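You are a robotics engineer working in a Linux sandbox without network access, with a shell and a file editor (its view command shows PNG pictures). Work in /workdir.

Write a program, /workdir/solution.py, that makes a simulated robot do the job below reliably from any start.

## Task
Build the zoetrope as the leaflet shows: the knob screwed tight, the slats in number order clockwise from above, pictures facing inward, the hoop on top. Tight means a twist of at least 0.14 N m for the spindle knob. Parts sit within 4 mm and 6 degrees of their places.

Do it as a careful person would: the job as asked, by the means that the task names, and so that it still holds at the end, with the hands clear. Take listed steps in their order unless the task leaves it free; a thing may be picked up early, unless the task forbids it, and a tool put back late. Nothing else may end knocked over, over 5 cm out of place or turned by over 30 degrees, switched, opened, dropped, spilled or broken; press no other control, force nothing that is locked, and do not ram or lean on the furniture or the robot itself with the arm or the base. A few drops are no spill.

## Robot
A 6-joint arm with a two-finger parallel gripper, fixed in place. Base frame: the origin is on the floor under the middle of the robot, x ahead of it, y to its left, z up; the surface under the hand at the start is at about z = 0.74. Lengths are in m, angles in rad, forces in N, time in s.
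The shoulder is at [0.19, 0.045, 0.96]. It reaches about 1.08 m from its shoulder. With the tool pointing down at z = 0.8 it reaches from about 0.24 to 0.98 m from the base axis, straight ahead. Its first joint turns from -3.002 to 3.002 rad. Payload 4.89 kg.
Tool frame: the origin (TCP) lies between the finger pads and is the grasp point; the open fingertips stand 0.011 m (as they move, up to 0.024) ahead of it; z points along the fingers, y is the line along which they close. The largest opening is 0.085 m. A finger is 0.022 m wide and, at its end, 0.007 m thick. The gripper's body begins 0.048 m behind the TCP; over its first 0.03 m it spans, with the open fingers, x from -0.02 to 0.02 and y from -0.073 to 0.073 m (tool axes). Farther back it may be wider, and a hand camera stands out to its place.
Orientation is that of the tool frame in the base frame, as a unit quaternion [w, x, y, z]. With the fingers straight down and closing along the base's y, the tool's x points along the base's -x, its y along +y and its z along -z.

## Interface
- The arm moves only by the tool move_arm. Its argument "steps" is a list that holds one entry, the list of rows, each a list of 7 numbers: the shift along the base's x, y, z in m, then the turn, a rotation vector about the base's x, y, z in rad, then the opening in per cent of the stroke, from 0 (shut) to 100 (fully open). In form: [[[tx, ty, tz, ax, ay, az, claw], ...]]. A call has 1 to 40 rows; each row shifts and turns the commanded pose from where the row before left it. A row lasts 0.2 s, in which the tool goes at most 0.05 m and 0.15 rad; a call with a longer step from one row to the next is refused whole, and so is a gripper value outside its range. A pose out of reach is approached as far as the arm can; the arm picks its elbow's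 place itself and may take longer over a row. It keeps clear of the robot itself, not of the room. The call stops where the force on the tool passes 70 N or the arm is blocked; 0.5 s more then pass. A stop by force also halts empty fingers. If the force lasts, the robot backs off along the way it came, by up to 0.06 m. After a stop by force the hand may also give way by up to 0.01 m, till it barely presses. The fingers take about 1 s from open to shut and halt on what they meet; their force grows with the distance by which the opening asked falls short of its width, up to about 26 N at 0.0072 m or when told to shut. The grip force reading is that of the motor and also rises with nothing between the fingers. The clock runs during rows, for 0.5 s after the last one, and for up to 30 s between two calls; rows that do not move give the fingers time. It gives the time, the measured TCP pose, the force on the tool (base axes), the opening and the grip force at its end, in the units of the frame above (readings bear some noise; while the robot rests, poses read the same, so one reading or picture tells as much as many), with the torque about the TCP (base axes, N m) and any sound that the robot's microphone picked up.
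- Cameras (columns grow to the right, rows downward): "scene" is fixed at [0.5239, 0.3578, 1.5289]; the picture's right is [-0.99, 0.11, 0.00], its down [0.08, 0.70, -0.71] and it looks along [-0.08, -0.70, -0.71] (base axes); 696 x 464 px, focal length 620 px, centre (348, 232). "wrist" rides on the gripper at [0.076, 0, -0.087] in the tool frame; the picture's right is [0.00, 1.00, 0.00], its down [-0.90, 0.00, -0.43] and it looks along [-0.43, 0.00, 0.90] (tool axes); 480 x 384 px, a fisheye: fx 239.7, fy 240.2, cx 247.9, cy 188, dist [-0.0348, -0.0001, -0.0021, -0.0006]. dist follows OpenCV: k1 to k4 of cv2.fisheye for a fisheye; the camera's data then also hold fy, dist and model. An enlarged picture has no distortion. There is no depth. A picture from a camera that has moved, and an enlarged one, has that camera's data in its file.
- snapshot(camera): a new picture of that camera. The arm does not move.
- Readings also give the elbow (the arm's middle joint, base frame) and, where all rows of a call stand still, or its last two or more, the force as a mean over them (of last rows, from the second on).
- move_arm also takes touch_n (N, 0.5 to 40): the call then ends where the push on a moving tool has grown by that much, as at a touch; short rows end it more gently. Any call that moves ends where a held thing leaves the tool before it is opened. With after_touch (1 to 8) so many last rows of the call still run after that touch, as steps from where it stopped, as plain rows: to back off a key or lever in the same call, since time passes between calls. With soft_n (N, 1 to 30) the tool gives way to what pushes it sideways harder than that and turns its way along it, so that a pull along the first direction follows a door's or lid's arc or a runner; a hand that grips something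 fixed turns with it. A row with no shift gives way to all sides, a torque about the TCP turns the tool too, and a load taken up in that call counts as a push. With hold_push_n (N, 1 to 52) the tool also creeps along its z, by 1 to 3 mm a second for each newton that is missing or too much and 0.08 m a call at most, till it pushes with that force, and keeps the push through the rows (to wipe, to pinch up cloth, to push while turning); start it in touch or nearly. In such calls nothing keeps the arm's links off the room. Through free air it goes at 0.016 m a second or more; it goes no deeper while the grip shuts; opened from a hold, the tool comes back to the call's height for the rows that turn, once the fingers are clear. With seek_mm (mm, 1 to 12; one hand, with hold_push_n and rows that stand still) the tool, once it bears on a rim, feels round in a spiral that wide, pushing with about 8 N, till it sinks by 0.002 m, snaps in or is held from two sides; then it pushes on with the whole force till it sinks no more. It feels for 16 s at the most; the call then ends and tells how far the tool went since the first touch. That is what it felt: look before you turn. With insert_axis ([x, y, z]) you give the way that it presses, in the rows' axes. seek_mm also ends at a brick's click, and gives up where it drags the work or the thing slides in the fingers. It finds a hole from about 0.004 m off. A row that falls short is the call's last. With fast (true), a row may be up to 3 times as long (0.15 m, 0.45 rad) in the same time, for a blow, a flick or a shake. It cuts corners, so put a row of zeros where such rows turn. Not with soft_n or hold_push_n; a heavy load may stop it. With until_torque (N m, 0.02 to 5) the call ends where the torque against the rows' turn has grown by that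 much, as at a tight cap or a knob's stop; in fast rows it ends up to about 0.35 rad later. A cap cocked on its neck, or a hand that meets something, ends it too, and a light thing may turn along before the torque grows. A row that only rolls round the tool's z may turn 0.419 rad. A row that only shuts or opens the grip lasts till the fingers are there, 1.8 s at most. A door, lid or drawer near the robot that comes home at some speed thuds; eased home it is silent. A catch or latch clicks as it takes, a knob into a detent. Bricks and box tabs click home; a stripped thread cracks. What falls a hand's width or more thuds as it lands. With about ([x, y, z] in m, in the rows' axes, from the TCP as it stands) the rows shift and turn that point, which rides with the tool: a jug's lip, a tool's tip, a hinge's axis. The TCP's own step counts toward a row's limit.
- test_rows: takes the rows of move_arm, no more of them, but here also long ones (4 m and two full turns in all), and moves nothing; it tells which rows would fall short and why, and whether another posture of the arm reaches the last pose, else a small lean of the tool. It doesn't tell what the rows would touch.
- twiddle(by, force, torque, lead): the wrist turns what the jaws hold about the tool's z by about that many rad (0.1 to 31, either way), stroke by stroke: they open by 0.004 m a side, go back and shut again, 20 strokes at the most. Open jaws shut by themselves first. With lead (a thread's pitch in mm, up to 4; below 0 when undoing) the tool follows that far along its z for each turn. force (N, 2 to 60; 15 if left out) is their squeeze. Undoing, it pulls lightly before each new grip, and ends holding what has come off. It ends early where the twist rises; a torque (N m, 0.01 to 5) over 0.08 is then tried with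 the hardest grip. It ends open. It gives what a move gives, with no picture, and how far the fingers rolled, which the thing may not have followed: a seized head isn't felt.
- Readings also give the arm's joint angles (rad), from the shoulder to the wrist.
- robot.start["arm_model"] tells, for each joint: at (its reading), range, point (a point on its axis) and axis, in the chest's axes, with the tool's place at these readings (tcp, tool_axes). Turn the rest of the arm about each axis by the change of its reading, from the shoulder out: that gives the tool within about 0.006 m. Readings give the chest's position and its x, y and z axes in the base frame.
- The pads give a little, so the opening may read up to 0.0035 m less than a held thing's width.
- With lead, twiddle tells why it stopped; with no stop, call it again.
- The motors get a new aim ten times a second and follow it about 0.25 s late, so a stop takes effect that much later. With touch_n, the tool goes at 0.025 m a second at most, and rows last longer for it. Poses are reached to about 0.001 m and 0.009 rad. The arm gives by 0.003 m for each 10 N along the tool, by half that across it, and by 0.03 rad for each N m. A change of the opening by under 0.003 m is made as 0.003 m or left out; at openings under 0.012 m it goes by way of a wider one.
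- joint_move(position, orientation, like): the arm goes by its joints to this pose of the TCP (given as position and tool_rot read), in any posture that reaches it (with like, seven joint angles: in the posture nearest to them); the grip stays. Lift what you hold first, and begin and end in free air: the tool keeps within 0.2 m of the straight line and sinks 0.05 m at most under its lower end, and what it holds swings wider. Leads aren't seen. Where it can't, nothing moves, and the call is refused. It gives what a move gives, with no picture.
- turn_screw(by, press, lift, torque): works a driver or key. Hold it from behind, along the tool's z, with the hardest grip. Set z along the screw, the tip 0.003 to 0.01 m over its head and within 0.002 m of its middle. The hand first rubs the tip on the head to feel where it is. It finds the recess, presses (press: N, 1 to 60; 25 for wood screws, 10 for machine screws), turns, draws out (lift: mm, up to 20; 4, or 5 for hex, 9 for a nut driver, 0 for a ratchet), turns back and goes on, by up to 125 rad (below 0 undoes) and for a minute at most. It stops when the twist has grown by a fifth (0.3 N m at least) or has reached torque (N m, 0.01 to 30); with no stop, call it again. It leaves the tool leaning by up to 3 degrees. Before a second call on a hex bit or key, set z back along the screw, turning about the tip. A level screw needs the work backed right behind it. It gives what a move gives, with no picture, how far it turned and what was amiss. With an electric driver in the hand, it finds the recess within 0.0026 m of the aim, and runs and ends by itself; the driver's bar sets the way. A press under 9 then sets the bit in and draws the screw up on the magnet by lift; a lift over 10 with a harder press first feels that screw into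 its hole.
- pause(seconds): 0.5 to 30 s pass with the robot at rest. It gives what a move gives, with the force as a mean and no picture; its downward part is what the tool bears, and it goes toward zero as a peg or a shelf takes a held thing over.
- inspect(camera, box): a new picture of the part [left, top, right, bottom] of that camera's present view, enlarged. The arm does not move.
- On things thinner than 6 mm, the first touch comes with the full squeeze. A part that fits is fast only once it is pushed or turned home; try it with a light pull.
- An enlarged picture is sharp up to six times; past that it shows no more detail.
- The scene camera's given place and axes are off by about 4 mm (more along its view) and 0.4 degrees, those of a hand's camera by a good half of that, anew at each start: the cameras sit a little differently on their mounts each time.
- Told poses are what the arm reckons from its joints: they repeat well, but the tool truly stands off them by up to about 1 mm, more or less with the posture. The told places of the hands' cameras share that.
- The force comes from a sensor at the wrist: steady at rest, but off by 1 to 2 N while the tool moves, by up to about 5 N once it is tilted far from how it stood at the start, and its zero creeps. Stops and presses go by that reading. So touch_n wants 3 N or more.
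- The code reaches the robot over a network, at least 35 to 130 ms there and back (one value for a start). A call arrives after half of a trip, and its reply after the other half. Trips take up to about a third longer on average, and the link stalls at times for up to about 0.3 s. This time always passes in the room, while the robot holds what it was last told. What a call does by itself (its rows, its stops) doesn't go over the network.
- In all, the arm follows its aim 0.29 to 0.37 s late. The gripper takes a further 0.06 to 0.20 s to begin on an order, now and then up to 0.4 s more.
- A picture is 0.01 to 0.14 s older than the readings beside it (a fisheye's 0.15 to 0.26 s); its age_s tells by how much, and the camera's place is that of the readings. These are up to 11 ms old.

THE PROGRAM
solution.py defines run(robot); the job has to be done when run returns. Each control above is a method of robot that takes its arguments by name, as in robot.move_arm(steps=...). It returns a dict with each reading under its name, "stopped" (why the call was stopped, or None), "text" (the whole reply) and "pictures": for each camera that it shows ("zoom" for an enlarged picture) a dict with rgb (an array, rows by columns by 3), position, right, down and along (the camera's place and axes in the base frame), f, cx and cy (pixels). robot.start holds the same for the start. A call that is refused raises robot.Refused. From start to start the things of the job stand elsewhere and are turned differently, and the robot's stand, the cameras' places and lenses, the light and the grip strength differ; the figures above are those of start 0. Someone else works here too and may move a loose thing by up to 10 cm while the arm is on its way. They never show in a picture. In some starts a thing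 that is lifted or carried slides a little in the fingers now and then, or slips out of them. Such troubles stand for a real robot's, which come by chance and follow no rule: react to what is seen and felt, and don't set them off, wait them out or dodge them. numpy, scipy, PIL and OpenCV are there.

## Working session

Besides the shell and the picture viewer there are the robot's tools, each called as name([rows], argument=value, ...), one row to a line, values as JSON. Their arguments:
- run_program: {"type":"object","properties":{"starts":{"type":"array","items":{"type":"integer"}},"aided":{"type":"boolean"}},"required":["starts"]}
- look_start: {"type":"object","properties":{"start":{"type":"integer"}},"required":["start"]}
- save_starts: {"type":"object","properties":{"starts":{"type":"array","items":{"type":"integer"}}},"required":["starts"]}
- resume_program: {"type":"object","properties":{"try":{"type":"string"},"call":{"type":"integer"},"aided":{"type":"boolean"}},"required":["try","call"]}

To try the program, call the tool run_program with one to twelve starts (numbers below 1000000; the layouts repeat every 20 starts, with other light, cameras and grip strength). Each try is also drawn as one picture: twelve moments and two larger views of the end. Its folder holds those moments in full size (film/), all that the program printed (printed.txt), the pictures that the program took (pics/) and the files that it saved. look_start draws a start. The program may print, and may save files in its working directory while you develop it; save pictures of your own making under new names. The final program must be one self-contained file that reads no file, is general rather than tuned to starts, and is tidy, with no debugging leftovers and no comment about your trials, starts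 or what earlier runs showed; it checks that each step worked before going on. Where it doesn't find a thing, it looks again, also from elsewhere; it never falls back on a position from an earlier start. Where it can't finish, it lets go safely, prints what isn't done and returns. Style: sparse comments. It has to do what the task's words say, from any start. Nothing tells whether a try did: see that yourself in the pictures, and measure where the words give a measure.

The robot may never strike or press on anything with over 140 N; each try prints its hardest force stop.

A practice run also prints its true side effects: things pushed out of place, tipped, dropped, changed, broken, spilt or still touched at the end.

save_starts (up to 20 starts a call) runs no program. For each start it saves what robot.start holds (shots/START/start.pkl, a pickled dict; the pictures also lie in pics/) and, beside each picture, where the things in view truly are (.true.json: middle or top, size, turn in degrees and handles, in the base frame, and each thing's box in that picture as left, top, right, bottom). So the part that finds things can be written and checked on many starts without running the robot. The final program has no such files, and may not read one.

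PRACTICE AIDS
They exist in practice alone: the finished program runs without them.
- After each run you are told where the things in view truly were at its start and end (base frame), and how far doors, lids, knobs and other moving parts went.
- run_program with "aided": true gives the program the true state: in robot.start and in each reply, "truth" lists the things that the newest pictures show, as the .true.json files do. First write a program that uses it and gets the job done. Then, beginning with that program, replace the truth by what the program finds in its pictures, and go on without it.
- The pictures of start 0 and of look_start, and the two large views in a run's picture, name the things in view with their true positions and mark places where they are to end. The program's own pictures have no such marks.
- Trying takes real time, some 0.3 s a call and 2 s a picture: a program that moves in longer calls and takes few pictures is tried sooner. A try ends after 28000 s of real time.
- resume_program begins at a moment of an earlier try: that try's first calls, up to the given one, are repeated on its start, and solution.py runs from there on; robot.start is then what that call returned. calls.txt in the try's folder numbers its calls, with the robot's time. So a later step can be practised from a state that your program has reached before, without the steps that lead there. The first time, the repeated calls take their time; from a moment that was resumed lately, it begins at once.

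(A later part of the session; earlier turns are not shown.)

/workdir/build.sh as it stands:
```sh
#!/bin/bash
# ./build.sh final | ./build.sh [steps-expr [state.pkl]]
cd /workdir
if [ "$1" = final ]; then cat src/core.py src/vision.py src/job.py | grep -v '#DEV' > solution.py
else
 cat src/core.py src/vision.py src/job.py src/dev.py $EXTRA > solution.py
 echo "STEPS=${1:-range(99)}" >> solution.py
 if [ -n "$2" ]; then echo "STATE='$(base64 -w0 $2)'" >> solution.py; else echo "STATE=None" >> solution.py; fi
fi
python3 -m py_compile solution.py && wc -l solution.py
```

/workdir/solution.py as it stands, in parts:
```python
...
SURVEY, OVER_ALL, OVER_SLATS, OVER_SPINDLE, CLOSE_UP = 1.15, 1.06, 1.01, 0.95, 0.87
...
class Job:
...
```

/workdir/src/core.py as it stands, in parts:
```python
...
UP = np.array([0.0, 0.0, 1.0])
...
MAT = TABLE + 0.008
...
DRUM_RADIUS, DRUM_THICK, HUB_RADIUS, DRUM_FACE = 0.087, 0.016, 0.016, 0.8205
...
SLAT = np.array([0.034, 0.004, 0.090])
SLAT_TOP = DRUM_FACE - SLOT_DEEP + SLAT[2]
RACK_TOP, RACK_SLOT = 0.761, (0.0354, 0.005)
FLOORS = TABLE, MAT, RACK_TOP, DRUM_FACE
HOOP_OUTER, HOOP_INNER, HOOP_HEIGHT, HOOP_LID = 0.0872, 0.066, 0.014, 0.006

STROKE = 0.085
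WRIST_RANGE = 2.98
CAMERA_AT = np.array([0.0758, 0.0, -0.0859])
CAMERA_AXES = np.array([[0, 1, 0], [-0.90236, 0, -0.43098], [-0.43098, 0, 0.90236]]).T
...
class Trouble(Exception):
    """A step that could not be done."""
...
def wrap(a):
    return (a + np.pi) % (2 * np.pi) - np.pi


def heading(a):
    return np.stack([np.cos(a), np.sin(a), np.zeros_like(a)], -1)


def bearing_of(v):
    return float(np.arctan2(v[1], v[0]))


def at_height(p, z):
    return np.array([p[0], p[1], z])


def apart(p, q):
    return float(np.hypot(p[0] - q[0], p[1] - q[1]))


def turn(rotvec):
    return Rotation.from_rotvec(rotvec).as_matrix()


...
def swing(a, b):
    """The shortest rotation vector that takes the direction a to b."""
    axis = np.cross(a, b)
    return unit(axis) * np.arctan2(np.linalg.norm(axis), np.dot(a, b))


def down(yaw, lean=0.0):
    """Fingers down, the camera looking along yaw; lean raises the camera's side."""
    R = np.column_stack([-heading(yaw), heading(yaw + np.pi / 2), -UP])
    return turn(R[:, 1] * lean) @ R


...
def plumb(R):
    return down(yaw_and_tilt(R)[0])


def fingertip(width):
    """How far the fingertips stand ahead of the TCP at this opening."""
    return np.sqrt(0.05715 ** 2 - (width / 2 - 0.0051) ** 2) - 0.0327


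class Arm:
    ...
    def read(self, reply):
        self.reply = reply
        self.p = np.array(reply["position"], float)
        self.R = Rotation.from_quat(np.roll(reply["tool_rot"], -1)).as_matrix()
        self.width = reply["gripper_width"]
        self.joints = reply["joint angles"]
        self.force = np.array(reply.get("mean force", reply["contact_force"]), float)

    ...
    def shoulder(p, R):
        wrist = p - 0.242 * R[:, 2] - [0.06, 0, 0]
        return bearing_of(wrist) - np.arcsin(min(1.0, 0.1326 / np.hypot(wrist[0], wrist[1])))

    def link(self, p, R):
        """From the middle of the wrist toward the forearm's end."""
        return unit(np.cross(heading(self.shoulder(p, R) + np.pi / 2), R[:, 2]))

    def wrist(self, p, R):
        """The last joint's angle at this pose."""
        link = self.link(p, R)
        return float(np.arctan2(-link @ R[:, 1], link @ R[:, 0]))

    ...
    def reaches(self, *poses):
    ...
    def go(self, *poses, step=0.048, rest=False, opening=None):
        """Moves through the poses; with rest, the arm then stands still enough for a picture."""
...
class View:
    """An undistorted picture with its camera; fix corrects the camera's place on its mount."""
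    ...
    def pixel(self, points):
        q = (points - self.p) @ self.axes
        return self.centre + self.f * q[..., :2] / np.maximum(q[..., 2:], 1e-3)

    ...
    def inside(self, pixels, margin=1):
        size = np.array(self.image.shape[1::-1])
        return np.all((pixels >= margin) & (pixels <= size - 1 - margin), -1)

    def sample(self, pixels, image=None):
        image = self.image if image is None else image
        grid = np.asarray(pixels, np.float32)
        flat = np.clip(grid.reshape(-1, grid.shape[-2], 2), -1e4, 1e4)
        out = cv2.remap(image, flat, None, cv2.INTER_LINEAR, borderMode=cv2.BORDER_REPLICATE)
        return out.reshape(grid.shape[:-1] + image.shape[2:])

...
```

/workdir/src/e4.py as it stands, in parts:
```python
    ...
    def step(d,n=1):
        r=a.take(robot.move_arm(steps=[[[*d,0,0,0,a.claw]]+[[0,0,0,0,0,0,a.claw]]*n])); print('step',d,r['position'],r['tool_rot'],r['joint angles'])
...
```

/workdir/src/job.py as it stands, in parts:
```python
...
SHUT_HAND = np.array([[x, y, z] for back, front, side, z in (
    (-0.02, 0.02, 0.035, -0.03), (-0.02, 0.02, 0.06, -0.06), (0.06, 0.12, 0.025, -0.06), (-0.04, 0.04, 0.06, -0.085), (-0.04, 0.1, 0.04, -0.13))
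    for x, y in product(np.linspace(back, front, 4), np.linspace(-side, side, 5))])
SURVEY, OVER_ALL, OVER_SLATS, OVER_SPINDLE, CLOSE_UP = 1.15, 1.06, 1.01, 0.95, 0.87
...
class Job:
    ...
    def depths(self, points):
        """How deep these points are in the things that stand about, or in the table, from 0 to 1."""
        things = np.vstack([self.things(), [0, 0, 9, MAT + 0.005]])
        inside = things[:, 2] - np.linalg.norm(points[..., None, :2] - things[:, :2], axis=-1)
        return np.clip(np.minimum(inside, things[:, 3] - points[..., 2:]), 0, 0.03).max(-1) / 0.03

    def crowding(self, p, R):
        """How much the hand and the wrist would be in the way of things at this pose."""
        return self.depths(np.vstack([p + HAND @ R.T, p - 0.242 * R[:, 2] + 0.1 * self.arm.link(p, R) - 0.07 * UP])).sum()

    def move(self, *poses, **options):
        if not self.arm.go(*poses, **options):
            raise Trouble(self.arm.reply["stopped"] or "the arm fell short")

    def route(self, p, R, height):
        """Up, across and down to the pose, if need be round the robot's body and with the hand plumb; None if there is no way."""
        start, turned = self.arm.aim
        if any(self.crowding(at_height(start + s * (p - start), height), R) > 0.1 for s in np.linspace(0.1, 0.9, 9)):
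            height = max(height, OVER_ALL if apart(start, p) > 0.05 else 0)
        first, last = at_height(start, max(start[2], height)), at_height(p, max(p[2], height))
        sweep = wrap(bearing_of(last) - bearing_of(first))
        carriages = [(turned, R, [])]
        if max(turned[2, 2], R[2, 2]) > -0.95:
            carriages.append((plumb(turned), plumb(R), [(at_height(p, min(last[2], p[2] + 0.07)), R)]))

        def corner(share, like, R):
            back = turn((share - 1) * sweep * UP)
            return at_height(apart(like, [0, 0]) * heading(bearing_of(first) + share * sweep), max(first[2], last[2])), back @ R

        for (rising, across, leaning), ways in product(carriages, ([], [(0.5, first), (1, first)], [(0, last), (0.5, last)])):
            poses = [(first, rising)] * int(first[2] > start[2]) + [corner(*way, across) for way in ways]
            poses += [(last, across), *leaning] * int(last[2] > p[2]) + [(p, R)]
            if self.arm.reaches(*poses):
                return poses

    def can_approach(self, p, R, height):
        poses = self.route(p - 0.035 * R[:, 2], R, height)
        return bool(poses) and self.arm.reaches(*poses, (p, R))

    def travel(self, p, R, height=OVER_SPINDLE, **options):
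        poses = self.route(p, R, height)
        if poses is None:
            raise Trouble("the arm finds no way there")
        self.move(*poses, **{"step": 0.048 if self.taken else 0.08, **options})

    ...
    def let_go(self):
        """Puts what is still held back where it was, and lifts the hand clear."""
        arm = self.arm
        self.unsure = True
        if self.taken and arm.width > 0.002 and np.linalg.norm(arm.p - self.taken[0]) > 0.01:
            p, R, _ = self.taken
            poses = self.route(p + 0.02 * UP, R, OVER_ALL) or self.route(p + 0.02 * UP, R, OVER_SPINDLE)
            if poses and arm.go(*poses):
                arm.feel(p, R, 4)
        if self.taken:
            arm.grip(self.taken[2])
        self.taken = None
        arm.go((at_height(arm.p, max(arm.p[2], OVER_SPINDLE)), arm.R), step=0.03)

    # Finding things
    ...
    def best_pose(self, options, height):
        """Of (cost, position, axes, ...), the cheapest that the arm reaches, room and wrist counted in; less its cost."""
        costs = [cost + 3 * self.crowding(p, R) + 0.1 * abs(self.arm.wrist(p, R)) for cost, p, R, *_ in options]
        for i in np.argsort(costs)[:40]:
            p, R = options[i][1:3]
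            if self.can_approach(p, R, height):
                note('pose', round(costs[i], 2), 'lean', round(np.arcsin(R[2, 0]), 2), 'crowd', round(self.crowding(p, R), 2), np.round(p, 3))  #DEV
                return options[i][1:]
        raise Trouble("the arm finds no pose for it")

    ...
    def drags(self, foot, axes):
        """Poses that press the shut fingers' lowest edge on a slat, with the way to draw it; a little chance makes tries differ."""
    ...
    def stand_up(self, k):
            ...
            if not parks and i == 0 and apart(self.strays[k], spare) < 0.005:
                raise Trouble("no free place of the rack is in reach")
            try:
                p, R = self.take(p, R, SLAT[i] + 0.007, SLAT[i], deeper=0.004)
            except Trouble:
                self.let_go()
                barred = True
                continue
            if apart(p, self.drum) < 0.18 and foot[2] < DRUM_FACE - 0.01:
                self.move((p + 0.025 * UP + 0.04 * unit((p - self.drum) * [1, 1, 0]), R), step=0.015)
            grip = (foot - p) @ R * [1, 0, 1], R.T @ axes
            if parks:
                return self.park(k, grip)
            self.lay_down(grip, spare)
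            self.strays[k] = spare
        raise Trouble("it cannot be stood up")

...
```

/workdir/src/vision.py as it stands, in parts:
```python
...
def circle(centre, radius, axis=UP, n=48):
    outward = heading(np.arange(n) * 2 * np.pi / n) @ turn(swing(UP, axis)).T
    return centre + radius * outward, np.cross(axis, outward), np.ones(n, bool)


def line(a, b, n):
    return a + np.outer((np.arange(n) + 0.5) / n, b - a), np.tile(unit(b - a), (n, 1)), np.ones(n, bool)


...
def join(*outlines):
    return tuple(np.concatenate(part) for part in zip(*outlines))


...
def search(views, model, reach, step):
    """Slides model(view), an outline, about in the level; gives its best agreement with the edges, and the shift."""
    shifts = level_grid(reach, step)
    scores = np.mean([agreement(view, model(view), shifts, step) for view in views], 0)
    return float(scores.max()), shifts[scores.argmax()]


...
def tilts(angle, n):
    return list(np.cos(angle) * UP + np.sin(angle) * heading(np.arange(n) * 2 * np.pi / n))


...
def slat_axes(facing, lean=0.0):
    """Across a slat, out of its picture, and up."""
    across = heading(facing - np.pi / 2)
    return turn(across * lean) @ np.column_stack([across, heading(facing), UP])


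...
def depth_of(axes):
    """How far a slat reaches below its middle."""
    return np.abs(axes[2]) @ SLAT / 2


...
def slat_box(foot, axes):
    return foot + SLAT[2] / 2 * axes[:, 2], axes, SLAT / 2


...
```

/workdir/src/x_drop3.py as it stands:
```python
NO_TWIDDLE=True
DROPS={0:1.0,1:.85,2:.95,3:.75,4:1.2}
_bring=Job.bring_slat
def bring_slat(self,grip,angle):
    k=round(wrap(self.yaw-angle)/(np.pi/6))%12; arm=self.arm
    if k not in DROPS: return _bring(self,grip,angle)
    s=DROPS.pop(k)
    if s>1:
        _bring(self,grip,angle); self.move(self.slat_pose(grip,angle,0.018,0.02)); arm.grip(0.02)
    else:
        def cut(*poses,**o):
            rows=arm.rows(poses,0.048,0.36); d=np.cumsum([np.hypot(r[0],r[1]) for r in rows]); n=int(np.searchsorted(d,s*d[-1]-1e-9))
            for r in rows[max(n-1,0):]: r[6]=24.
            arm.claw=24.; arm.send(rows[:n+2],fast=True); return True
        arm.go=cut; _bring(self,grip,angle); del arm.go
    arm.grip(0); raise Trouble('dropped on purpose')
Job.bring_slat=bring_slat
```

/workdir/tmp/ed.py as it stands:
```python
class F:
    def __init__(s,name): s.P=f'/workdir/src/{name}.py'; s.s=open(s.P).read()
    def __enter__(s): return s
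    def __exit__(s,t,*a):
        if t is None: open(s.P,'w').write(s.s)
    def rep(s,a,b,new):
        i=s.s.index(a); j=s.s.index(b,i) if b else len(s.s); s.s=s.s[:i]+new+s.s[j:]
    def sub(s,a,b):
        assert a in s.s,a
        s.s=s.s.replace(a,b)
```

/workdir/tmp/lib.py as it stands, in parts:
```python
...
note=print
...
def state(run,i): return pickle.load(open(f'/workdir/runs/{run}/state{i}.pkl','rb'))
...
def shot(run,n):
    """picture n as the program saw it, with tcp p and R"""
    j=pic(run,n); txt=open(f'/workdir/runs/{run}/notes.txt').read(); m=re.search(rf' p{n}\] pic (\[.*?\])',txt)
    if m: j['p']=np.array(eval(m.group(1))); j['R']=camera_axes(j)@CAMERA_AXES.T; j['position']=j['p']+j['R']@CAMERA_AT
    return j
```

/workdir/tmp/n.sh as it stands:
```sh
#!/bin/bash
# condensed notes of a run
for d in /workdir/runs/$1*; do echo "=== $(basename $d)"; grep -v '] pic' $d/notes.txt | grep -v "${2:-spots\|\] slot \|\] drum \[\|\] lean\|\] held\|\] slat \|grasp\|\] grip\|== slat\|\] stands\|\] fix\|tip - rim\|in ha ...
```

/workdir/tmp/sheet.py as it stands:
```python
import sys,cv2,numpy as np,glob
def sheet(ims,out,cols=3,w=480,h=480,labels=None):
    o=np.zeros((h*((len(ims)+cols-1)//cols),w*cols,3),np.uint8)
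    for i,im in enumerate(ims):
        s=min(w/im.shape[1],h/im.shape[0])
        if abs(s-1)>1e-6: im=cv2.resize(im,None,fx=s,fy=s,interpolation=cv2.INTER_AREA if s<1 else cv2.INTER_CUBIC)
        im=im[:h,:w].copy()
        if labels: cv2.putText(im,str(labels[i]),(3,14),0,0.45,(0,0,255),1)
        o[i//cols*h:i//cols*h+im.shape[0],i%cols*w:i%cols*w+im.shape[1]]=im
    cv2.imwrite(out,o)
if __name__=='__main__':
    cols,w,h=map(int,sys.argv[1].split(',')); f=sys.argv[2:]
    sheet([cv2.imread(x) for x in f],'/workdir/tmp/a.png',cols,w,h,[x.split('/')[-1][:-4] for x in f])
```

View /workdir/tmp/a.png

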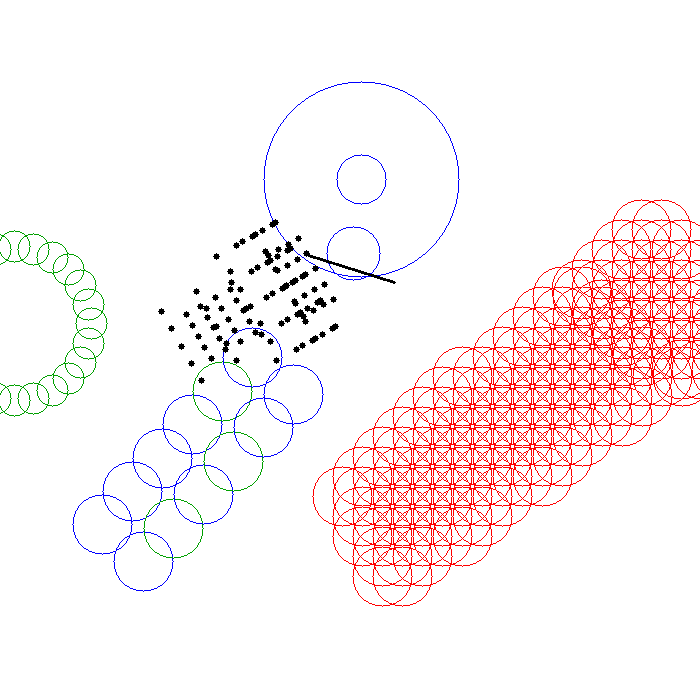

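```bash
cd /workdir/tmp; cat > e.py <<'EOF'
from ed import F
with F('core') as f:
    f.sub('''def unit(v):''','''class Blocked(Trouble):
    """A slat that has to wait until the others have left the rack."""


def unit(v):''')
with F('job') as f:
    f.rep('''    def drags(self, foot, axes):''','''        self.travel(p - 0.035 * R[:, 2], R, opening=0)''','''    def drags(self, foot, axes):
        """Poses that press the shut fingers' lowest edge on a slat, with the way to draw it; a little chance makes tries differ."""
        things, ways = self.things(), 0.06 * heading(np.arange(16) * np.pi / 8)
        for across, along in product((-0.009, 0.009), (0.012, 0.045, 0.078)):
            spot = foot + axes @ [across, 0, along] + SLAT[1] / 2 * UP
            path = spot[:2] + np.array([0.5, 1, 1.3])[:, None, None, None] * ways[:, None, :2]
            room = np.minimum((np.linalg.norm(path - things[:, :2], axis=-1) - things[:, 2]).min(-1), 0.08).mean(0)
            best = np.argsort(-room)[:4]
            for yaw, back in product(np.arange(8) * np.pi / 4, [UP] + tilts(0.3, 8) + tilts(0.6, 12)):
                R = turn(swing(UP, back)) @ down(yaw)
                p = spot - R @ [*np.clip(-10 * R[2, :2], -1, 1) * [0.011, 0.007], fingertip(0)]
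                clash = (self.depths(p + np.vstack([ways[best], [0, 0, 0]])[:, None] + SHUT_HAND @ R.T) ** 2).sum(-1)
                cost, i, met = min(zip(5 * clash[:-1] - 20 * room[best], best, clash[:-1] + clash[-1]))
                yield cost + 5 * clash[-1] - back[2] + self.dice.uniform(0, 0.3), p, R, ways[i], met

    def drag_out(self, foot, axes):
        """Draws a slat into the open; gives about where it then is."""
        arm = self.arm
        p, R, way, clash = self.best_pose(sorted(self.drags(foot, axes), key=lambda drag: drag[0])[:100], OVER_SPINDLE)
        if self.places and clash > 0.4 and apart(p, self.drum) > 0.075:
            raise Blocked("the other slats hem it in")
''')
    f.sub("np.round(way, 3), round(self.crowding(p + way, R), 2))","np.round(way, 3), round(clash, 2))")
    f.sub('raise Trouble("no free place of the rack is in reach")','raise Blocked("no free place of the rack is in reach")')
    f.rep('''    for i, (name, step) in enumerate(steps):''','''    print("The zoetrope''','''    for i, (name, step) in enumerate(steps):
        can_wait = (name, step) in slats
        for _ in range(6):
            try:
                note('==', name, round(job.arm.reply['clock']))  #DEV
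                step()
                job.unsure = False
                break
            except (Trouble, robot.Refused) as trouble:
                print(f"Trouble with {name}: {trouble}")
                note('TROUBLE', trouble)  #DEV
                job.let_go()
                if can_wait and isinstance(trouble, Blocked):
                    break
        else:
            if not can_wait:
                print("Not done:", ", ".join(name for name, _ in steps[i:]))
                return
''')
EOF
python3 e.py; cat > t1.py <<'EOF'
from lib import *
class R_:
    start=dict(position=[0.44,-0.2,0.95],tool_rot=[0,0,1,0],gripper_width=.045,contact_force=[0,0,0]); start['joint angles']=[0]*7
    class Refused(Exception): pass
ims=[]
for st in (10,20):
    d=state('039_start109',st)
    job=Job(R_())
    d['spots']=[]; job.__dict__.update(d); job.rack=(np.array([0.0974,-0.7596,0.748]),2.4086)
    job.can_approach=lambda *a: True
    centre=np.array([0.2515,-0.569,0.742]); z=heading(np.radians(73-90+180))
    axes=np.column_stack([np.cross(-UP,z),-UP,z]); foot=centre-0.045*z
    for _ in range(2):
        t=time.time(); p,R,way,cl=job.best_pose(sorted(job.drags(foot,axes),key=lambda d:d[0])[:100],.95); print(np.round(R[:,2],2),np.round(R[:,0],2),way,cl,time.time()-t)
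    im=np.full((500,600,3),255,np.uint8)
    def P(q): return int((q[0]+.05)*1000),int((-.35-q[1])*1000)
    for x,y,r,t in job.things(): cv2.circle(im,P((x,y)),int(r*1000),(0,0,255) if t>1 else (255,0,0) if t>.8 else (0,160,0),1)
    for h in p+SHUT_HAND@R.T: cv2.circle(im,P(h),2,(0,0,0) if h[2]<.84 else (150,150,150),-1)
    cv2.line(im,P(foot),P(foot+.09*z),(0,0,0),2); cv2.line(im,P(p),P(p+way),(255,0,255),2); ims.append(im)
cv2.imwrite('a.png',np.hstack(ims))
EOF
python3 t1.py
```

```text
pose 3.46 lean 0.29 crowd 1.42 [ 0.211 -0.565  0.771]
[ 0.49  0.28 -0.83] [-0.08  0.96  0.28] [-0.06  0.    0.  ] 0.12449035997611942 4.038850784301758
pose 3.54 lean 0.51 crowd 0.6 [ 0.216 -0.571  0.771]
[ 0.28  0.49 -0.83] [-0.08  0.87  0.49] [-0.06  0.    0.  ] 0.6423328654827893 4.127465486526489
pose -1.35 lean -0.51 crowd 0.0 [ 0.279 -0.59   0.771]
[ 0.28  0.49 -0.83] [ 0.08 -0.87 -0.49] [-0.023  -0.0554  0.    ] 0.0 3.9424350261688232
pose -1.24 lean -0.51 crowd 0.0 [ 0.279 -0.59   0.771]
[ 0.28  0.49 -0.83] [ 0.08 -0.87 -0.49] [-0.023  -0.0554  0.    ] 0.0 4.111036062240601
```

View /workdir/tmp/a.png

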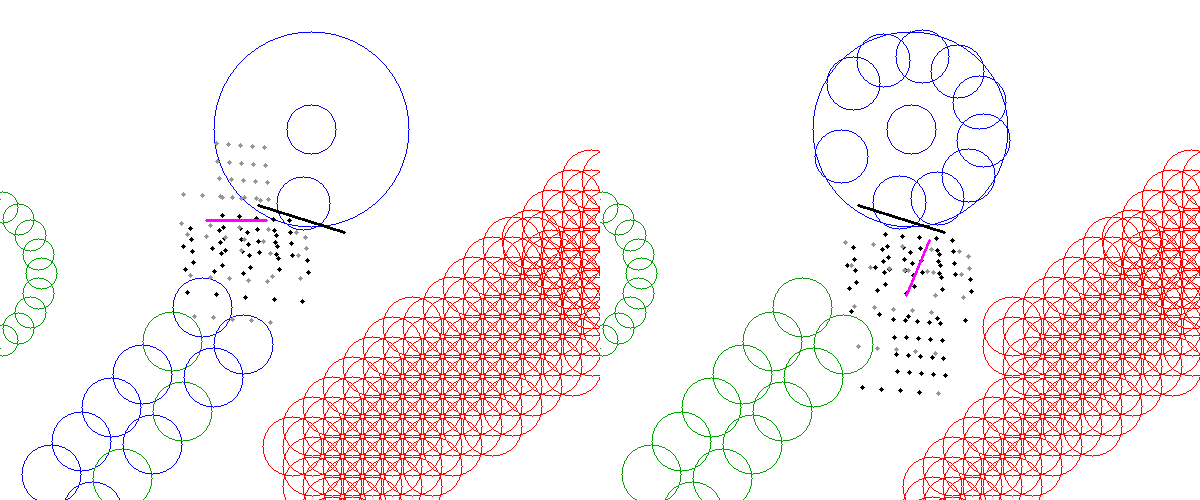

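```bash
cd /workdir; echo "LIMIT=2200" >> src/x_drop3.py; EXTRA=src/x_drop3.py ./build.sh
```

```text
1922 solution.py
```

run_program(starts=[129], aided=true)

```text
start 129: the program ran to its end; ended at 714 s after 996 calls; force stops 0; side effects: none; picture: runs/042_start129/film.png
truly, at the start (base frame, m): wooden column middle [0.499, -0.441, 0.763], turned 103.0 degrees; brass collar middle [0.624, -0.247, 0.752], turned -70.0 degrees; ball bearing middle [0.614, -0.408, 0.744], turned -8.0 degrees; drum floor middle [0.439, -0.24, 0.762], turned 49.0 degrees; brass collar middle [0.196, -0.37, 0.744], turned 76.0 degrees; picture slat middle [0.134, -0.762, 0.793], turned -132.0 degrees; picture slat middle [0.122, -0.692, 0.793], turned -132.0 degrees; picture slat middle [0.074, -0.829, 0.793], turned -132.0 degrees; picture slat middle [0.003, -0.826, 0.793], turned -132.0 degrees; picture slat middle [0.063, -0.759, 0.793], turned -132.0 degrees; picture slat middle [0.104, -0.796, 0.793], turned -132.0 degrees; picture slat middle [0.152, -0.658, 0.793], turned -132.0 degrees; picture slat middle [0.163, -0.728, 0.793], turned -132.0 degrees; picture slat middle [0.033, -0.793, 0.793], turned -132.0 degrees; picture slat middle [0.044, -0.863, 0.793], turned -132.0 degrees; picture slat middle [0.092, -0.725, 0.793], turned -132.0 degrees
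truly, at the end (base frame, m): brass collar middle [0.261, -0.481, 0.838], turned -78.0 degrees; drum floor middle [0.26, -0.481, 0.819], turned 1.0 degrees; picture slat middle [0.067, -0.535, 0.749], turned -151.0 degrees; picture slat middle [0.128, -0.544, 0.742], turned 55.0 degrees; picture slat middle [0.074, -0.829, 0.793], turned -132.0 degrees; picture slat middle [0.003, -0.826, 0.793], turned -132.0 degrees; picture slat middle [0.063, -0.759, 0.793], turned -132.0 degrees; picture slat middle [0.104, -0.796, 0.793], turned -132.0 degrees; picture slat middle [0.152, -0.658, 0.793], turned -132.0 degrees; picture slat middle [0.164, -0.729, 0.793], turned -132.0 degrees; picture slat middle [0.033, -0.793, 0.793], turned -132.0 degrees; picture slat middle [0.044, -0.863, 0.793], turned -132.0 degrees; picture slat middle [0.093, -0.726, 0.793], turned -132.0 degrees; picture slat middle [0.193, -0.695, 0.793], turned -132.0 degrees; top hoop middle [-0.085, -0.63, 0.755], turned -55.0 degrees; spindle knob middle [0.261, -0.481, 0.858], turned 135.0 degrees
t 5: the arm finds no way there
Trouble with slat 6: the arm finds no way there
Trouble with slat 6: the arm finds no way there
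Trouble with slat 6: the arm finds no way there
Trouble with slat 6: the arm finds no way there
Trouble with slat 6: the arm finds no way there
Trouble with slat 6: the arm finds no way there
Trouble with slat 7: the arm finds no way there
Trouble with slat 7: the arm finds no way there
Trouble with slat 7: the arm finds no way there
Trouble with slat 7: the arm finds no way there
Trouble with slat 7: the arm finds no way there
Trouble with slat 7: the arm finds no way there
Trouble with slat 8: the arm finds no way there
Trouble with slat 8: the arm finds no way there
Trouble with slat 8: the arm finds no way there
Trouble with slat 8: the arm finds no way there
Trouble with slat 8: the arm finds no way there
Trouble with slat 8: the arm finds no way there
Trouble with slat 9: the arm finds no way there
Trouble with slat 9: the arm finds no way there
Trouble with slat 9: the arm finds no way there
Trouble with slat 9: the arm finds no way there
Trouble with slat 9: the arm finds no way there
Trouble with slat 9: the arm finds no way there
Trouble with slat 10: the arm finds no way there
Trouble with slat 10: the arm finds no way there
Trouble with slat 10: the arm finds no way there
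Trouble with slat 10: the arm finds no way there
Trouble with slat 10: the arm finds no way there
Trouble with slat 10: the arm finds no way there
Trouble with slat 11: the arm finds no way there
Trouble with slat 11: the arm finds no way there
Trouble with slat 11: the arm finds no way there
Trouble with slat 11: the arm finds no way there
Trouble with slat 11: the arm finds no way there
Trouble with slat 11: the arm finds no way there
Trouble with slat 12: the arm finds no way there
Trouble with slat 12: the arm finds no way there
Trouble with slat 12: the arm finds no way there
Trouble with slat 12: the arm finds no way there
Trouble with slat 12: the arm finds no way there
Trouble with slat 12: the arm finds no way there
Trouble with the full round of slats: the arm finds no way there
Trouble with the full round of slats: the arm finds no way there
Trouble with the full round of slats: the arm finds no way there
Trouble with the full round of slats: the arm finds no way there
Trouble with the full round of slats: the arm finds no way there
Trouble with the full round of slats: the arm finds no way there
Not done: the full round of slats, the hoop
```

```bash
cd /workdir; tmp/n.sh 042_start129 'spots\|\] slot' | sed -n '/== slat 1 /,$p' | grep -v 'no way there\|== slat' | head -90; tmp/n.sh 042_start129 'spots\|\] slot' | grep -m3 -B3 'no way there'
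```

```text
191,36 slat 1 [ 0.1331 -0.7606 0.748 ] 1.0 0.91 [-0.2 -0.1]
198,36 grip 0.0039 [0.4 0.1 0. ] [-0.4 0.7 0.1]
200,36 lean 0 0
202,36 TROUBLE dropped on purpose
207,37 count [0 0 0 0 0 0 0 0 0 0 0 0] 0.001
210,38 slat 1 [ 0.1331 -0.7606 0.748 ] 0.0 0.19 [0.1 0. ]
216,40 loose [ 0.1818 -0.5164 0.7824] [-0.012 -0.419 0.908] 0.12
225,43 loose [ 0.1058 -0.5279 0.7471] [-0.067 -0.998 0.008] 0.61
269,43 pose 2.72 lean -0.36 crowd 0.21 [ 0.097 -0.501 0.77 ]
273,43 grip 0.034 [ 1. -1.6 -3.7] [0.2 0.8 0.6]
275,43 TROUBLE the arm fell short
286,44 count [0 0 0 0 0 0 0 0 0 0 0 0] 0.0
292,46 loose [ 0.106 -0.5259 0.7423] [ 0.008 -1. 0.02 ] 0.86
345,46 pose 2.55 lean 0.37 crowd 0.09 [ 0.095 -0.5 0.765]
350,46 ASTRAY [1.8 0.8 0.7] {'fast': True}
353,46 grip 0.034 [0. 0. 0.3] [0.3 0.7 1.9]
355,46 TROUBLE the arm fell short
366,47 count [0 0 0 0 0 0 0 0 0 0 0 0] 0.0
372,49 loose [ 0.1061 -0.5264 0.7424] [ 0.01 -1. 0.021] 0.84
434,49 pose 2.65 lean -0.27 crowd 0.19 [ 0.096 -0.503 0.765]
438,49 grip 0.034 [0.2 1.1 0. ] [0.3 1.1 2.7]
440,49 TROUBLE the arm fell short
448,50 count [0 0 0 0 0 0 0 0 0 0 0 0] 0.0
454,52 loose [ 0.1061 -0.5282 0.7458] [-0.039 -0.999 0.025] 0.63
504,52 pose 2.72 lean -0.35 crowd 0.21 [ 0.097 -0.502 0.768]
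508,52 grip 0.034 [ 0.8 -0.2 -1.7] [0.8 1. 2.1]
510,52 TROUBLE the arm fell short
521,53 count [0 0 0 0 0 0 0 0 0 0 0 0] 0.0
527,55 loose [ 0.1051 -0.528 0.7439] [ 0.005 -1. 0.027] 0.64
583,55 pose 2.47 lean -0.27 crowd 0.13 [ 0.095 -0.504 0.765]
587,55 grip 0.0336 [-0.6 0.3 0.2] [1. 1.3 2.6]
589,55 TROUBLE the arm fell short
597,56 count [0 0 0 0 0 0 0 0 0 0 0 0] 0.0
600,57 slat 2 [ 0.1212 -0.6905 0.748 ] 1.0 0.89 [-0.2 0.1]
607,57 grip 0.0039 [ 0.6 -0. -0.3] [0.3 0.8 0.5]
609,57 lean 0 0
611,57 TROUBLE dropped on purpose
616,58 count [0 0 0 0 0 0 0 0 0 0 0 0] 0.0
619,59 slat 2 [ 0.1223 -0.6896 0.748 ] 0.36 0.26 [ 0.4 -0.1]
625,61 loose [ 0.1473 -0.4681 0.8701] [-0.271 0.449 -0.851] 0.06
640,66 loose [ 0.2307 -0.5584 0.7465] [-0.271 -0.963 0.012] 0.45
642,66 pose -0.53 lean 0.58 crowd 0.22 [ 0.197 -0.556 0.773]
645,66 drag [-2.4 -2.2 -2.7] [ 2.9 0.5 -1.8] [-0.06 0. 0. ] 0.06
646,66 dragged [-61.1 -2.2 -7.3] [9.3 0.3 7.3]
647,66 ASTRAY [ 0.1 -0.1 -6.7] {}
654,68 loose [ 0.2152 -0.5571 0.7593] [-0.274 -0.68 0.68 ] 0.13
666,72 loose [ 0.2288 -0.5583 0.7461] [-0.261 -0.965 0.009] 0.44
668,72 pose -0.62 lean 0.58 crowd 0.16 [ 0.19 -0.552 0.773]
671,72 drag [-1.3 -2.1 -1.6] [ 2.4 0.6 -1.1] [-0.055 0.023 0. ] 0.03
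672,72 dragged [-56.3 19.8 -7.1] [ 5.6 -1.1 3.4]
673,72 ASTRAY [-0.3 -0.2 -7.6] {}
680,74 loose [ 0.2036 -0.5421 0.8024] [0.365 0.405 0.838] 0.09
695,79 loose [ 0.2248 -0.562 0.7418] [-0.006 -1. 0.005] 0.71
697,79 pose -0.64 lean 0.58 crowd 0.05 [ 0.187 -0.553 0.771]
700,79 drag [-1.2 -2.2 -0.9] [ 2.8 0.8 -1.3] [-0.055 0.023 0. ] 0.07
701,79 ASTRAY [ 0. 0.3 -3.6] {'hold_push_n': 5, 'insert_axis': [0, 0, -1]}
701,79 dragged [-56.6 21.1 -4.5] [ 2.1 0.8 -1.9]
708,81 loose [ 0.1809 -0.5427 0.7418] [-0.007 -1. -0.008] 0.78
710,81 pose -2.24 lean 0.21 crowd 0.0 [ 0.153 -0.529 0.771]
713,81 drag [-1.2 -1.6 -1.6] [ 1.6 1. -0.3] [-0.06 0. 0. ] 0.0
714,81 dragged [-61.4 -1. -1.4] [3.5 0.6 5.2]
715,81 TROUBLE the arm fell short
972,81 == the full round of slats 708
976,81 == the full round of slats 709
980,81 == the full round of slats 710
984,81 == the full round of slats 711
988,81 == the full round of slats 712
992,81 == the full round of slats 713
714,81 dragged [-61.4 -1. -1.4] [3.5 0.6 5.2]
715,81 TROUBLE the arm fell short
716,81 == slat 2 642
719,81 TROUBLE the arm finds no way there
720,81 == slat 2 644
723,81 TROUBLE the arm finds no way there
724,81 == slat 2 644
727,81 TROUBLE the arm finds no way there
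```

View /workdir/runs/042_start129/film.png

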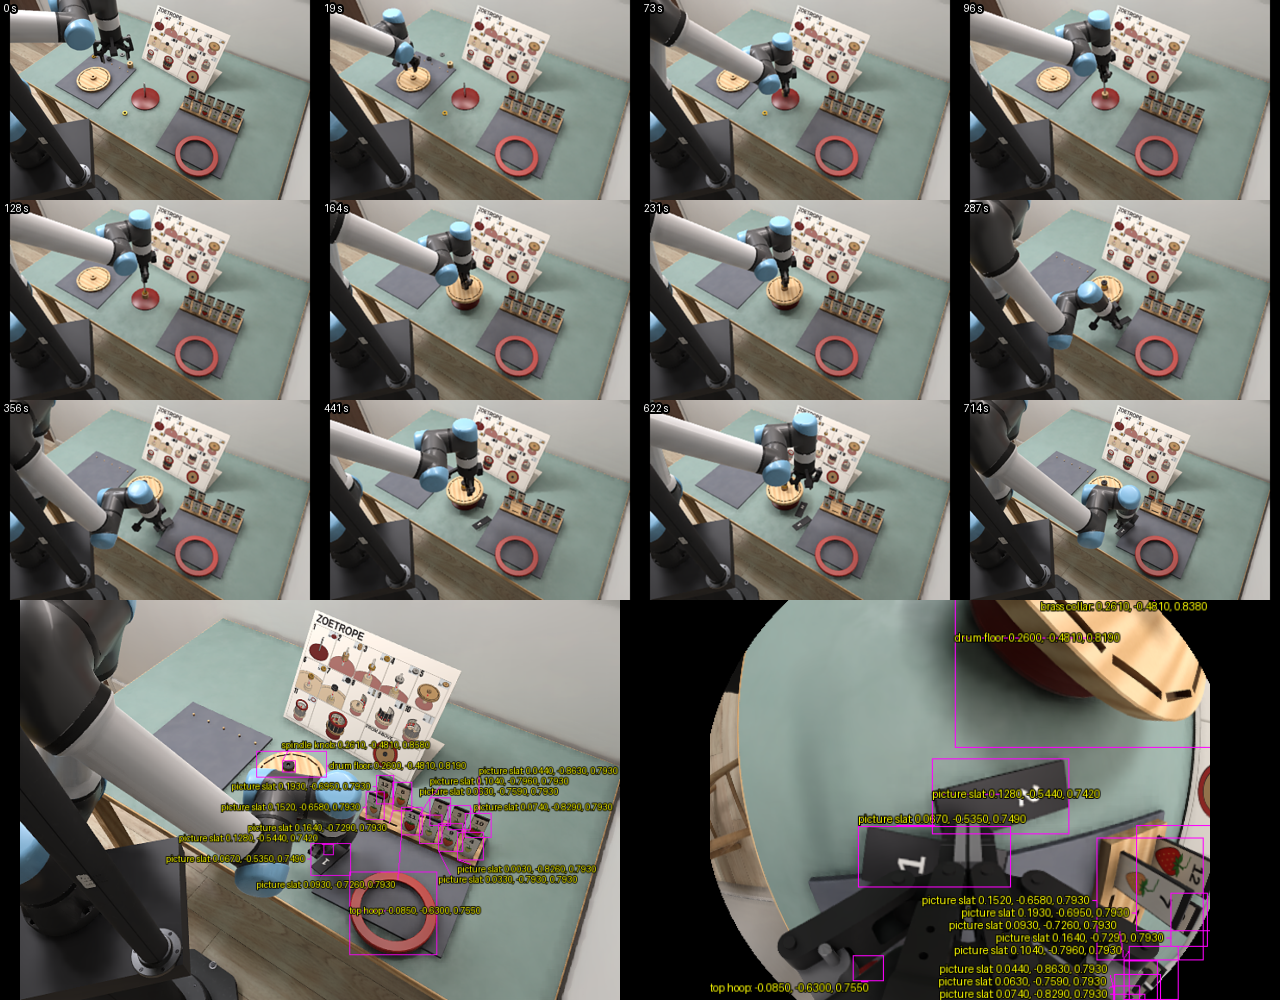

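```bash
cd /workdir; cat > src/x_t.py <<'EOF'
def run(robot):
    import re
    arm=Arm(robot)
    for b in (-0.2,-0.6,-1.0,-1.2,-1.4,-1.6,-1.8):
        out=[]
        for z in (0.7,0.77,0.85,0.95,1.05,1.15):
            R=down(b); far=at_height(0.68*heading(b),z)
            rows=arm.rows([(at_height(0.68*heading(-1.0),1.0),down(-1.0)),(at_height(0.68*heading((b-1)/2),1.0),down((b-1)/2)),(far,R)],.25,.8); n=len(rows)
            rows+=[[*(-0.015*heading(b)).tolist(),0,0,0,100.]]*28
            t=robot.test_rows(steps=[rows])['text']; m=re.search(r'\(row (\d+)',t)
            out.append(f"{0.68-0.015*(int(m.group(1))-n):.2f}{'B' if 'body' in t else 'R'}" if m else 'ok')
        print(b,out)
EOF
EXTRA=src/x_t.py ./build.sh '[]'
```

```text
1916 solution.py
```

run_program(starts=[129], aided=true)

```text
start 129: the program ran to its end; ended at 2 s after 42 calls; force stops 0; side effects: none; picture: runs/043_start129/film.png
truly, at the start (base frame, m): wooden column middle [0.499, -0.441, 0.763], turned 103.0 degrees; brass collar middle [0.624, -0.247, 0.752], turned -70.0 degrees; ball bearing middle [0.614, -0.408, 0.744], turned -8.0 degrees; drum floor middle [0.439, -0.24, 0.762], turned 49.0 degrees; brass collar middle [0.196, -0.37, 0.744], turned 76.0 degrees; picture slat middle [0.134, -0.762, 0.793], turned -132.0 degrees; picture slat middle [0.122, -0.692, 0.793], turned -132.0 degrees; picture slat middle [0.074, -0.829, 0.793], turned -132.0 degrees; picture slat middle [0.003, -0.826, 0.793], turned -132.0 degrees; picture slat middle [0.063, -0.759, 0.793], turned -132.0 degrees; picture slat middle [0.104, -0.796, 0.793], turned -132.0 degrees; picture slat middle [0.152, -0.658, 0.793], turned -132.0 degrees; picture slat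 middle [0.163, -0.728, 0.793], turned -132.0 degrees; picture slat middle [0.033, -0.793, 0.793], turned -132.0 degrees; picture slat middle [0.044, -0.863, 0.793], turned -132.0 degrees; picture slat middle [0.092, -0.725, 0.793], turned -132.0 degrees
truly, at the end (base frame, m): wooden column middle [0.499, -0.441, 0.763], turned 103.0 degrees; brass collar middle [0.624, -0.247, 0.752], turned -70.0 degrees; ball bearing middle [0.614, -0.408, 0.744], turned -8.0 degrees; drum floor middle [0.439, -0.24, 0.762], turned 49.0 degrees; brass collar middle [0.196, -0.37, 0.744], turned 76.0 degrees; picture slat middle [0.134, -0.762, 0.793], turned -132.0 degrees; picture slat middle [0.122, -0.692, 0.793], turned -132.0 degrees; picture slat middle [0.074, -0.829, 0.793], turned -132.0 degrees; picture slat middle [0.003, -0.826, 0.793], turned -132.0 degrees; picture slat middle [0.063, -0.759, 0.793], turned -132.0 degrees; picture slat middle [0.104, -0.796, 0.793], turned -132.0 degrees; picture slat middle [0.152, -0.658, 0.793], turned -132.0 degrees; picture slat middle [0.163, -0.728, 0.793], turned -132.0 degrees; picture slat middle [0.033, -0.793, 0.793], turned -132.0 degrees; picture slat middle [0.044, -0.863, 0.793], turned -132.0 degrees; picture slat middle [0.092, -0.725, 0.793], turned -132.0 degrees
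-0.2 ['0.34B', '0.32B', '0.28B', 'ok', 'ok', 'ok']
-0.6 ['0.32B', '0.31B', '0.26B', 'ok', 'ok', 'ok']
-1.0 ['0.35B', '0.29B', 'ok', 'ok', 'ok', 'ok']
-1.2 ['0.32B', '0.28B', 'ok', 'ok', 'ok', 'ok']
-1.4 ['0.38B', '0.40B', '0.40B', '0.41B', '0.41B', '0.41B']
-1.6 ['0.50B', '0.56B', '0.59B', '0.62B', '0.64B', '0.65B']
-1.8 ['0.61B', '0.68B', '0.68B', '0.68B', '0.68B', '0.68B']
```

```bash
cd /workdir/tmp; cat > t2.py <<'EOF'
from lib import *
ims=[]
for run in ('042_start129','039_start110','039_start112','038_start114'):
    txt=open(f'/workdir/runs/{run}/notes.txt').read(); n=int(re.search(r' p(\d+)\] rough rack',txt).group(1))
    d=state(run,8); v=View(shot(run,n),d['fix']); c,f=d['rack']; A=slat_axes(f)
    g=np.arange(-.4,.4,.002); X,Y=np.meshgrid(g,g); P=c+X[...,None]*A[:,0]+Y[...,None]*A[:,1]
    im=np.clip(v.sample(v.pixel(P))*v.inside(v.pixel(P))[...,None],0,255).astype(np.uint8)[...,::-1].copy()
    for k in range(0,400,50): cv2.line(im,(k,0),(k,399),(0,255,255),1); cv2.line(im,(0,k),(399,k),(0,255,255),1)
    ims.append(im); print(run,np.round((d['hoop']-c)@A,3),np.round((d['drum']-c)@A,3),np.round((d['spare']-c)@A,3))
cv2.imwrite('a.png',np.vstack([np.hstack(ims[:2]),np.hstack(ims[2:])]))
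EOF
python3 t2.py
```

```text
042_start129 [-0.017  0.219  0.009] [0.316 0.063 0.073] [0.615 0.088 0.   ]
039_start110 [0.074 0.22  0.009] [0.303 0.089 0.073] [0.575 0.148 0.   ]
039_start112 [-0.037  0.192  0.009] [0.31  0.083 0.073] [0.562 0.135 0.   ]
038_start114 [-0.027  0.18   0.009] [0.326 0.049 0.073] [0.603 0.072 0.   ]
```

View /workdir/tmp/a.png

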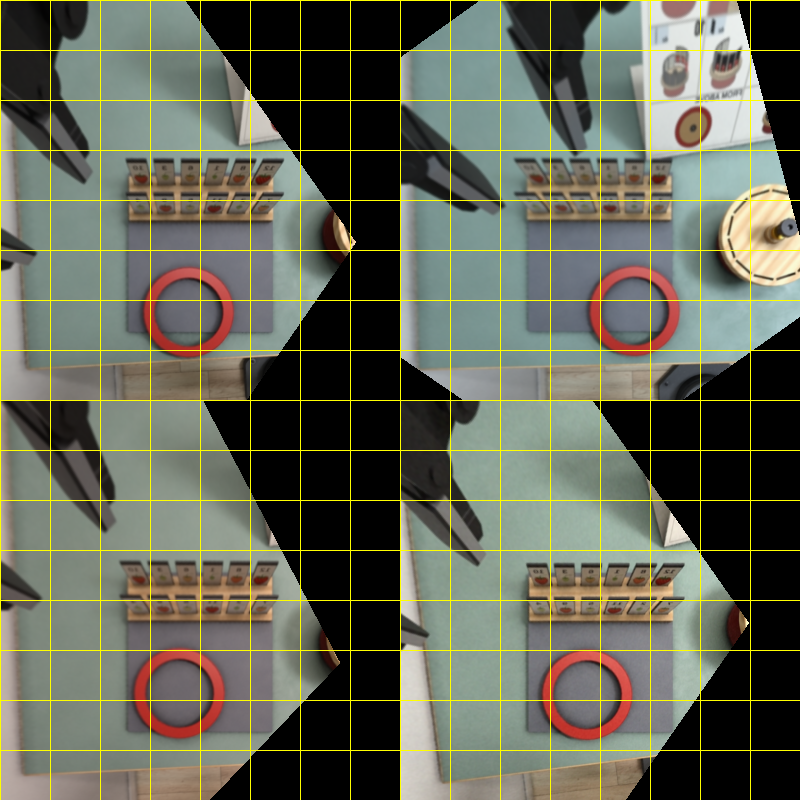

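```bash
cd /workdir/tmp; cat > e.py <<'EOF'
from ed import F
with F('core') as f:
    f.sub('''WRIST_RANGE = 2.98
''','''WRIST_RANGE, SHOULDER_RANGE = 2.98, 1.8
''')
    f.sub('''    def link(self, p, R):''','''    def strain(self, p, R):
        """How near the pose brings the wrist to the end of its range and the arm to the robot's body."""
        return 0.1 * abs(self.wrist(p, R)) + 15 * max(0.0, abs(self.shoulder(p, R)) - SHOULDER_RANGE)

    def link(self, p, R):''')
    f.sub('''RACK_TOP, RACK_SLOT = 0.761, (0.0354, 0.005)
''','''RACK_TOP, RACK_SLOT = 0.761, (0.0354, 0.005)
RACK_MAT = np.array(list(product(np.linspace(-0.12, 0.12, 7), np.linspace(-0.02, 0.24, 7), [0])))
''')
with F('job') as f:
    f.rep('''    def route(self, p, R, height):''','''    def can_approach''','''    def way_up(self, height):
        """The plumb pose to rise to, aside from the robot's body where that is in the way."""
        p, R = self.arm.aim
        aside = heading(self.arm.shoulder(p, R) + np.pi / 2)
        poses = [(at_height(p + shift * aside, max(p[2], height)), plumb(R)) for shift in (0, 0.05, 0.1)]
        return next((pose for pose in poses if self.arm.reaches(pose)), poses[-1])

    def route(self, p, R, height):
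        """Up, across and down to the pose, if need be round the robot's body and with the hand plumb; None if there is no way."""
        start, turned = self.arm.aim
        if any(self.crowding(at_height(start + s * (p - start), height), R) > 0.1 for s in np.linspace(0.1, 0.9, 9)):
            height = max(height, OVER_ALL if apart(start, p) > 0.05 else 0)
        first, last = at_height(start, max(start[2], height)), at_height(p, max(p[2], height))
        sweep = wrap(bearing_of(last) - bearing_of(first))

        def corner(share, like, R):
            back = turn((share - 1) * sweep * UP)
            return at_height(apart(like, [0, 0]) * heading(bearing_of(first) + share * sweep), max(first[2], last[2])), back @ R

        def carriages():
            yield [(first, turned)] * int(first[2] > start[2]), R, [(last, R)]
            yield [self.way_up(height)], plumb(R), [(last, plumb(R)), (at_height(p, min(last[2], p[2] + 0.07)), R)]

        for rise, across, fall in carriages():
            for corners in ([], [(0.5, first), (1, first)], [(0, last), (0.5, last)]):
                poses = rise + [corner(*way, across) for way in corners] + fall * int(last[2] > p[2]) + [(p, R)]
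                if self.arm.reaches(*poses):
                    return poses

''')
    f.sub('''        arm.go((at_height(arm.p, max(arm.p[2], OVER_SPINDLE)), arm.R), step=0.03)
''','''        clear = at_height(arm.p, max(arm.p[2], OVER_SPINDLE)), arm.R
        arm.go(clear if arm.reaches(clear) else self.way_up(OVER_SPINDLE), step=0.03)
''')
    f.sub('3 * self.crowding(p, R) + 0.1 * abs(self.arm.wrist(p, R)) for cost','3 * self.crowding(p, R) + self.arm.strain(p, R) for cost')
    f.sub('room and wrist counted in','room and strain counted in')
    f.rep('''    def drags(self, foot, axes):''','''    def drag_out''','''    def room(self, points, floor):
        """How far these points are from whatever stops a slat that slides on this floor, and from the table's edge."""
        things = self.things()[:, :3]
        if floor < MAT - 0.003:
            things = np.vstack([things, [at_height(p, 0.028) for p in self.rack[0] + RACK_MAT @ slat_axes(self.rack[1]).T]])
        room = (np.linalg.norm(points[..., None, :2] - things[:, :2], axis=-1) - things[:, 2]).min(-1)
        room = np.minimum(room, 0.29 - (points - self.rack[0]) @ heading(self.rack[1]))
        return np.minimum(np.minimum(room, 3 * room), 0.08)

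    def drags(self, foot, axes):
        """Poses that press the shut fingers' lowest edge on a slat, with the way to draw it; a little chance makes tries differ."""
        ways, floor = 0.06 * heading(np.arange(24) * np.pi / 12), slat_box(foot, axes)[0][2] - depth_of(axes)
        for across, along in product((-0.008, 0.008), (0.015, 0.045, 0.075)):
            spot = foot + axes @ [across, 0, along] + SLAT[1] / 2 * UP
            room = np.mean([self.room(spot + share * ways, floor) for share in (0.6, 1, 1.3)], 0)
            best = np.argsort(-room)[:5]
            for yaw, back in product(np.arange(8) * np.pi / 4, [UP] + tilts(0.3, 8) + tilts(0.6, 12)):
                R = turn(swing(UP, back)) @ down(yaw)
                p = spot - R @ [*np.clip(-10 * R[2, :2], -1, 1) * [0.011, 0.007], fingertip(0)]
                clashes = (self.depths(p + np.vstack([[0, 0, 0], ways[best]])[:, None] + SHUT_HAND @ R.T) ** 2).sum(-1)
                cost, i, clash = min((5 * clash - 30 * room[i] + self.arm.strain(p + ways[i], R), i, clash)
                                     for i, clash in zip(best, clashes[0] + clashes[1:]))
                yield cost - back[2] + self.dice.uniform(0, 0.3), p, R, ways[i], clash

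''')
    f.sub('''            if apart(p, self.drum) < 0.18 and foot[2] < DRUM_FACE - 0.01:
                self.move((p + 0.025 * UP + 0.04 * unit((p - self.drum) * [1, 1, 0]), R), step=0.015)
''','''            aside = p + 0.025 * UP + 0.04 * unit((p - self.drum) * [1, 1, 0]), R
            if apart(p, self.drum) < 0.18 and foot[2] < DRUM_FACE - 0.01 and self.arm.reaches(aside):
                self.move(aside, step=0.015)
''')
EOF
python3 e.py; python3 t1.py; cd ..; grep -n "== slat 1 " runs/042_start129/notes.txt | head -1; sed -i 's/^DROPS=.*/DROPS={0:1.0,1:.85,3:.75,4:1.2}/; s/^LIMIT=.*/LIMIT=1500/' src/x_drop3.py; EXTRA=src/x_drop3.py ./build.sh 'range(8,21)' runs/042_start129/state8.pkl; cp runs/042_start129/state8.pkl tmp/s129.state
```

```text
pose 3.49 lean 0.51 crowd 0.61 [ 0.219 -0.571  0.771]
[ 0.28  0.49 -0.83] [-0.08  0.87  0.49] [-0.06  0.    0.  ] 0.6349560730750035 4.734219551086426
pose 3.43 lean 0.51 crowd 0.61 [ 0.219 -0.571  0.771]
[ 0.28  0.49 -0.83] [-0.08  0.87  0.49] [-0.06  0.    0.  ] 0.6349560730750035 5.116668224334717
pose -1.55 lean -0.51 crowd 0.0 [ 0.277 -0.588  0.771]
[ 0.28  0.49 -0.83] [ 0.08 -0.87 -0.49] [-0.0155 -0.058   0.    ] 0.0 4.871320724487305
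pose -1.45 lean -0.51 crowd 0.0 [ 0.277 -0.588  0.771]
[ 0.28  0.49 -0.83] [ 0.08 -0.87 -0.49] [-0.0155 -0.058   0.    ] 0.0 4.621222019195557
94:[c188 p35] == slat 1 239
1946 solution.py
```

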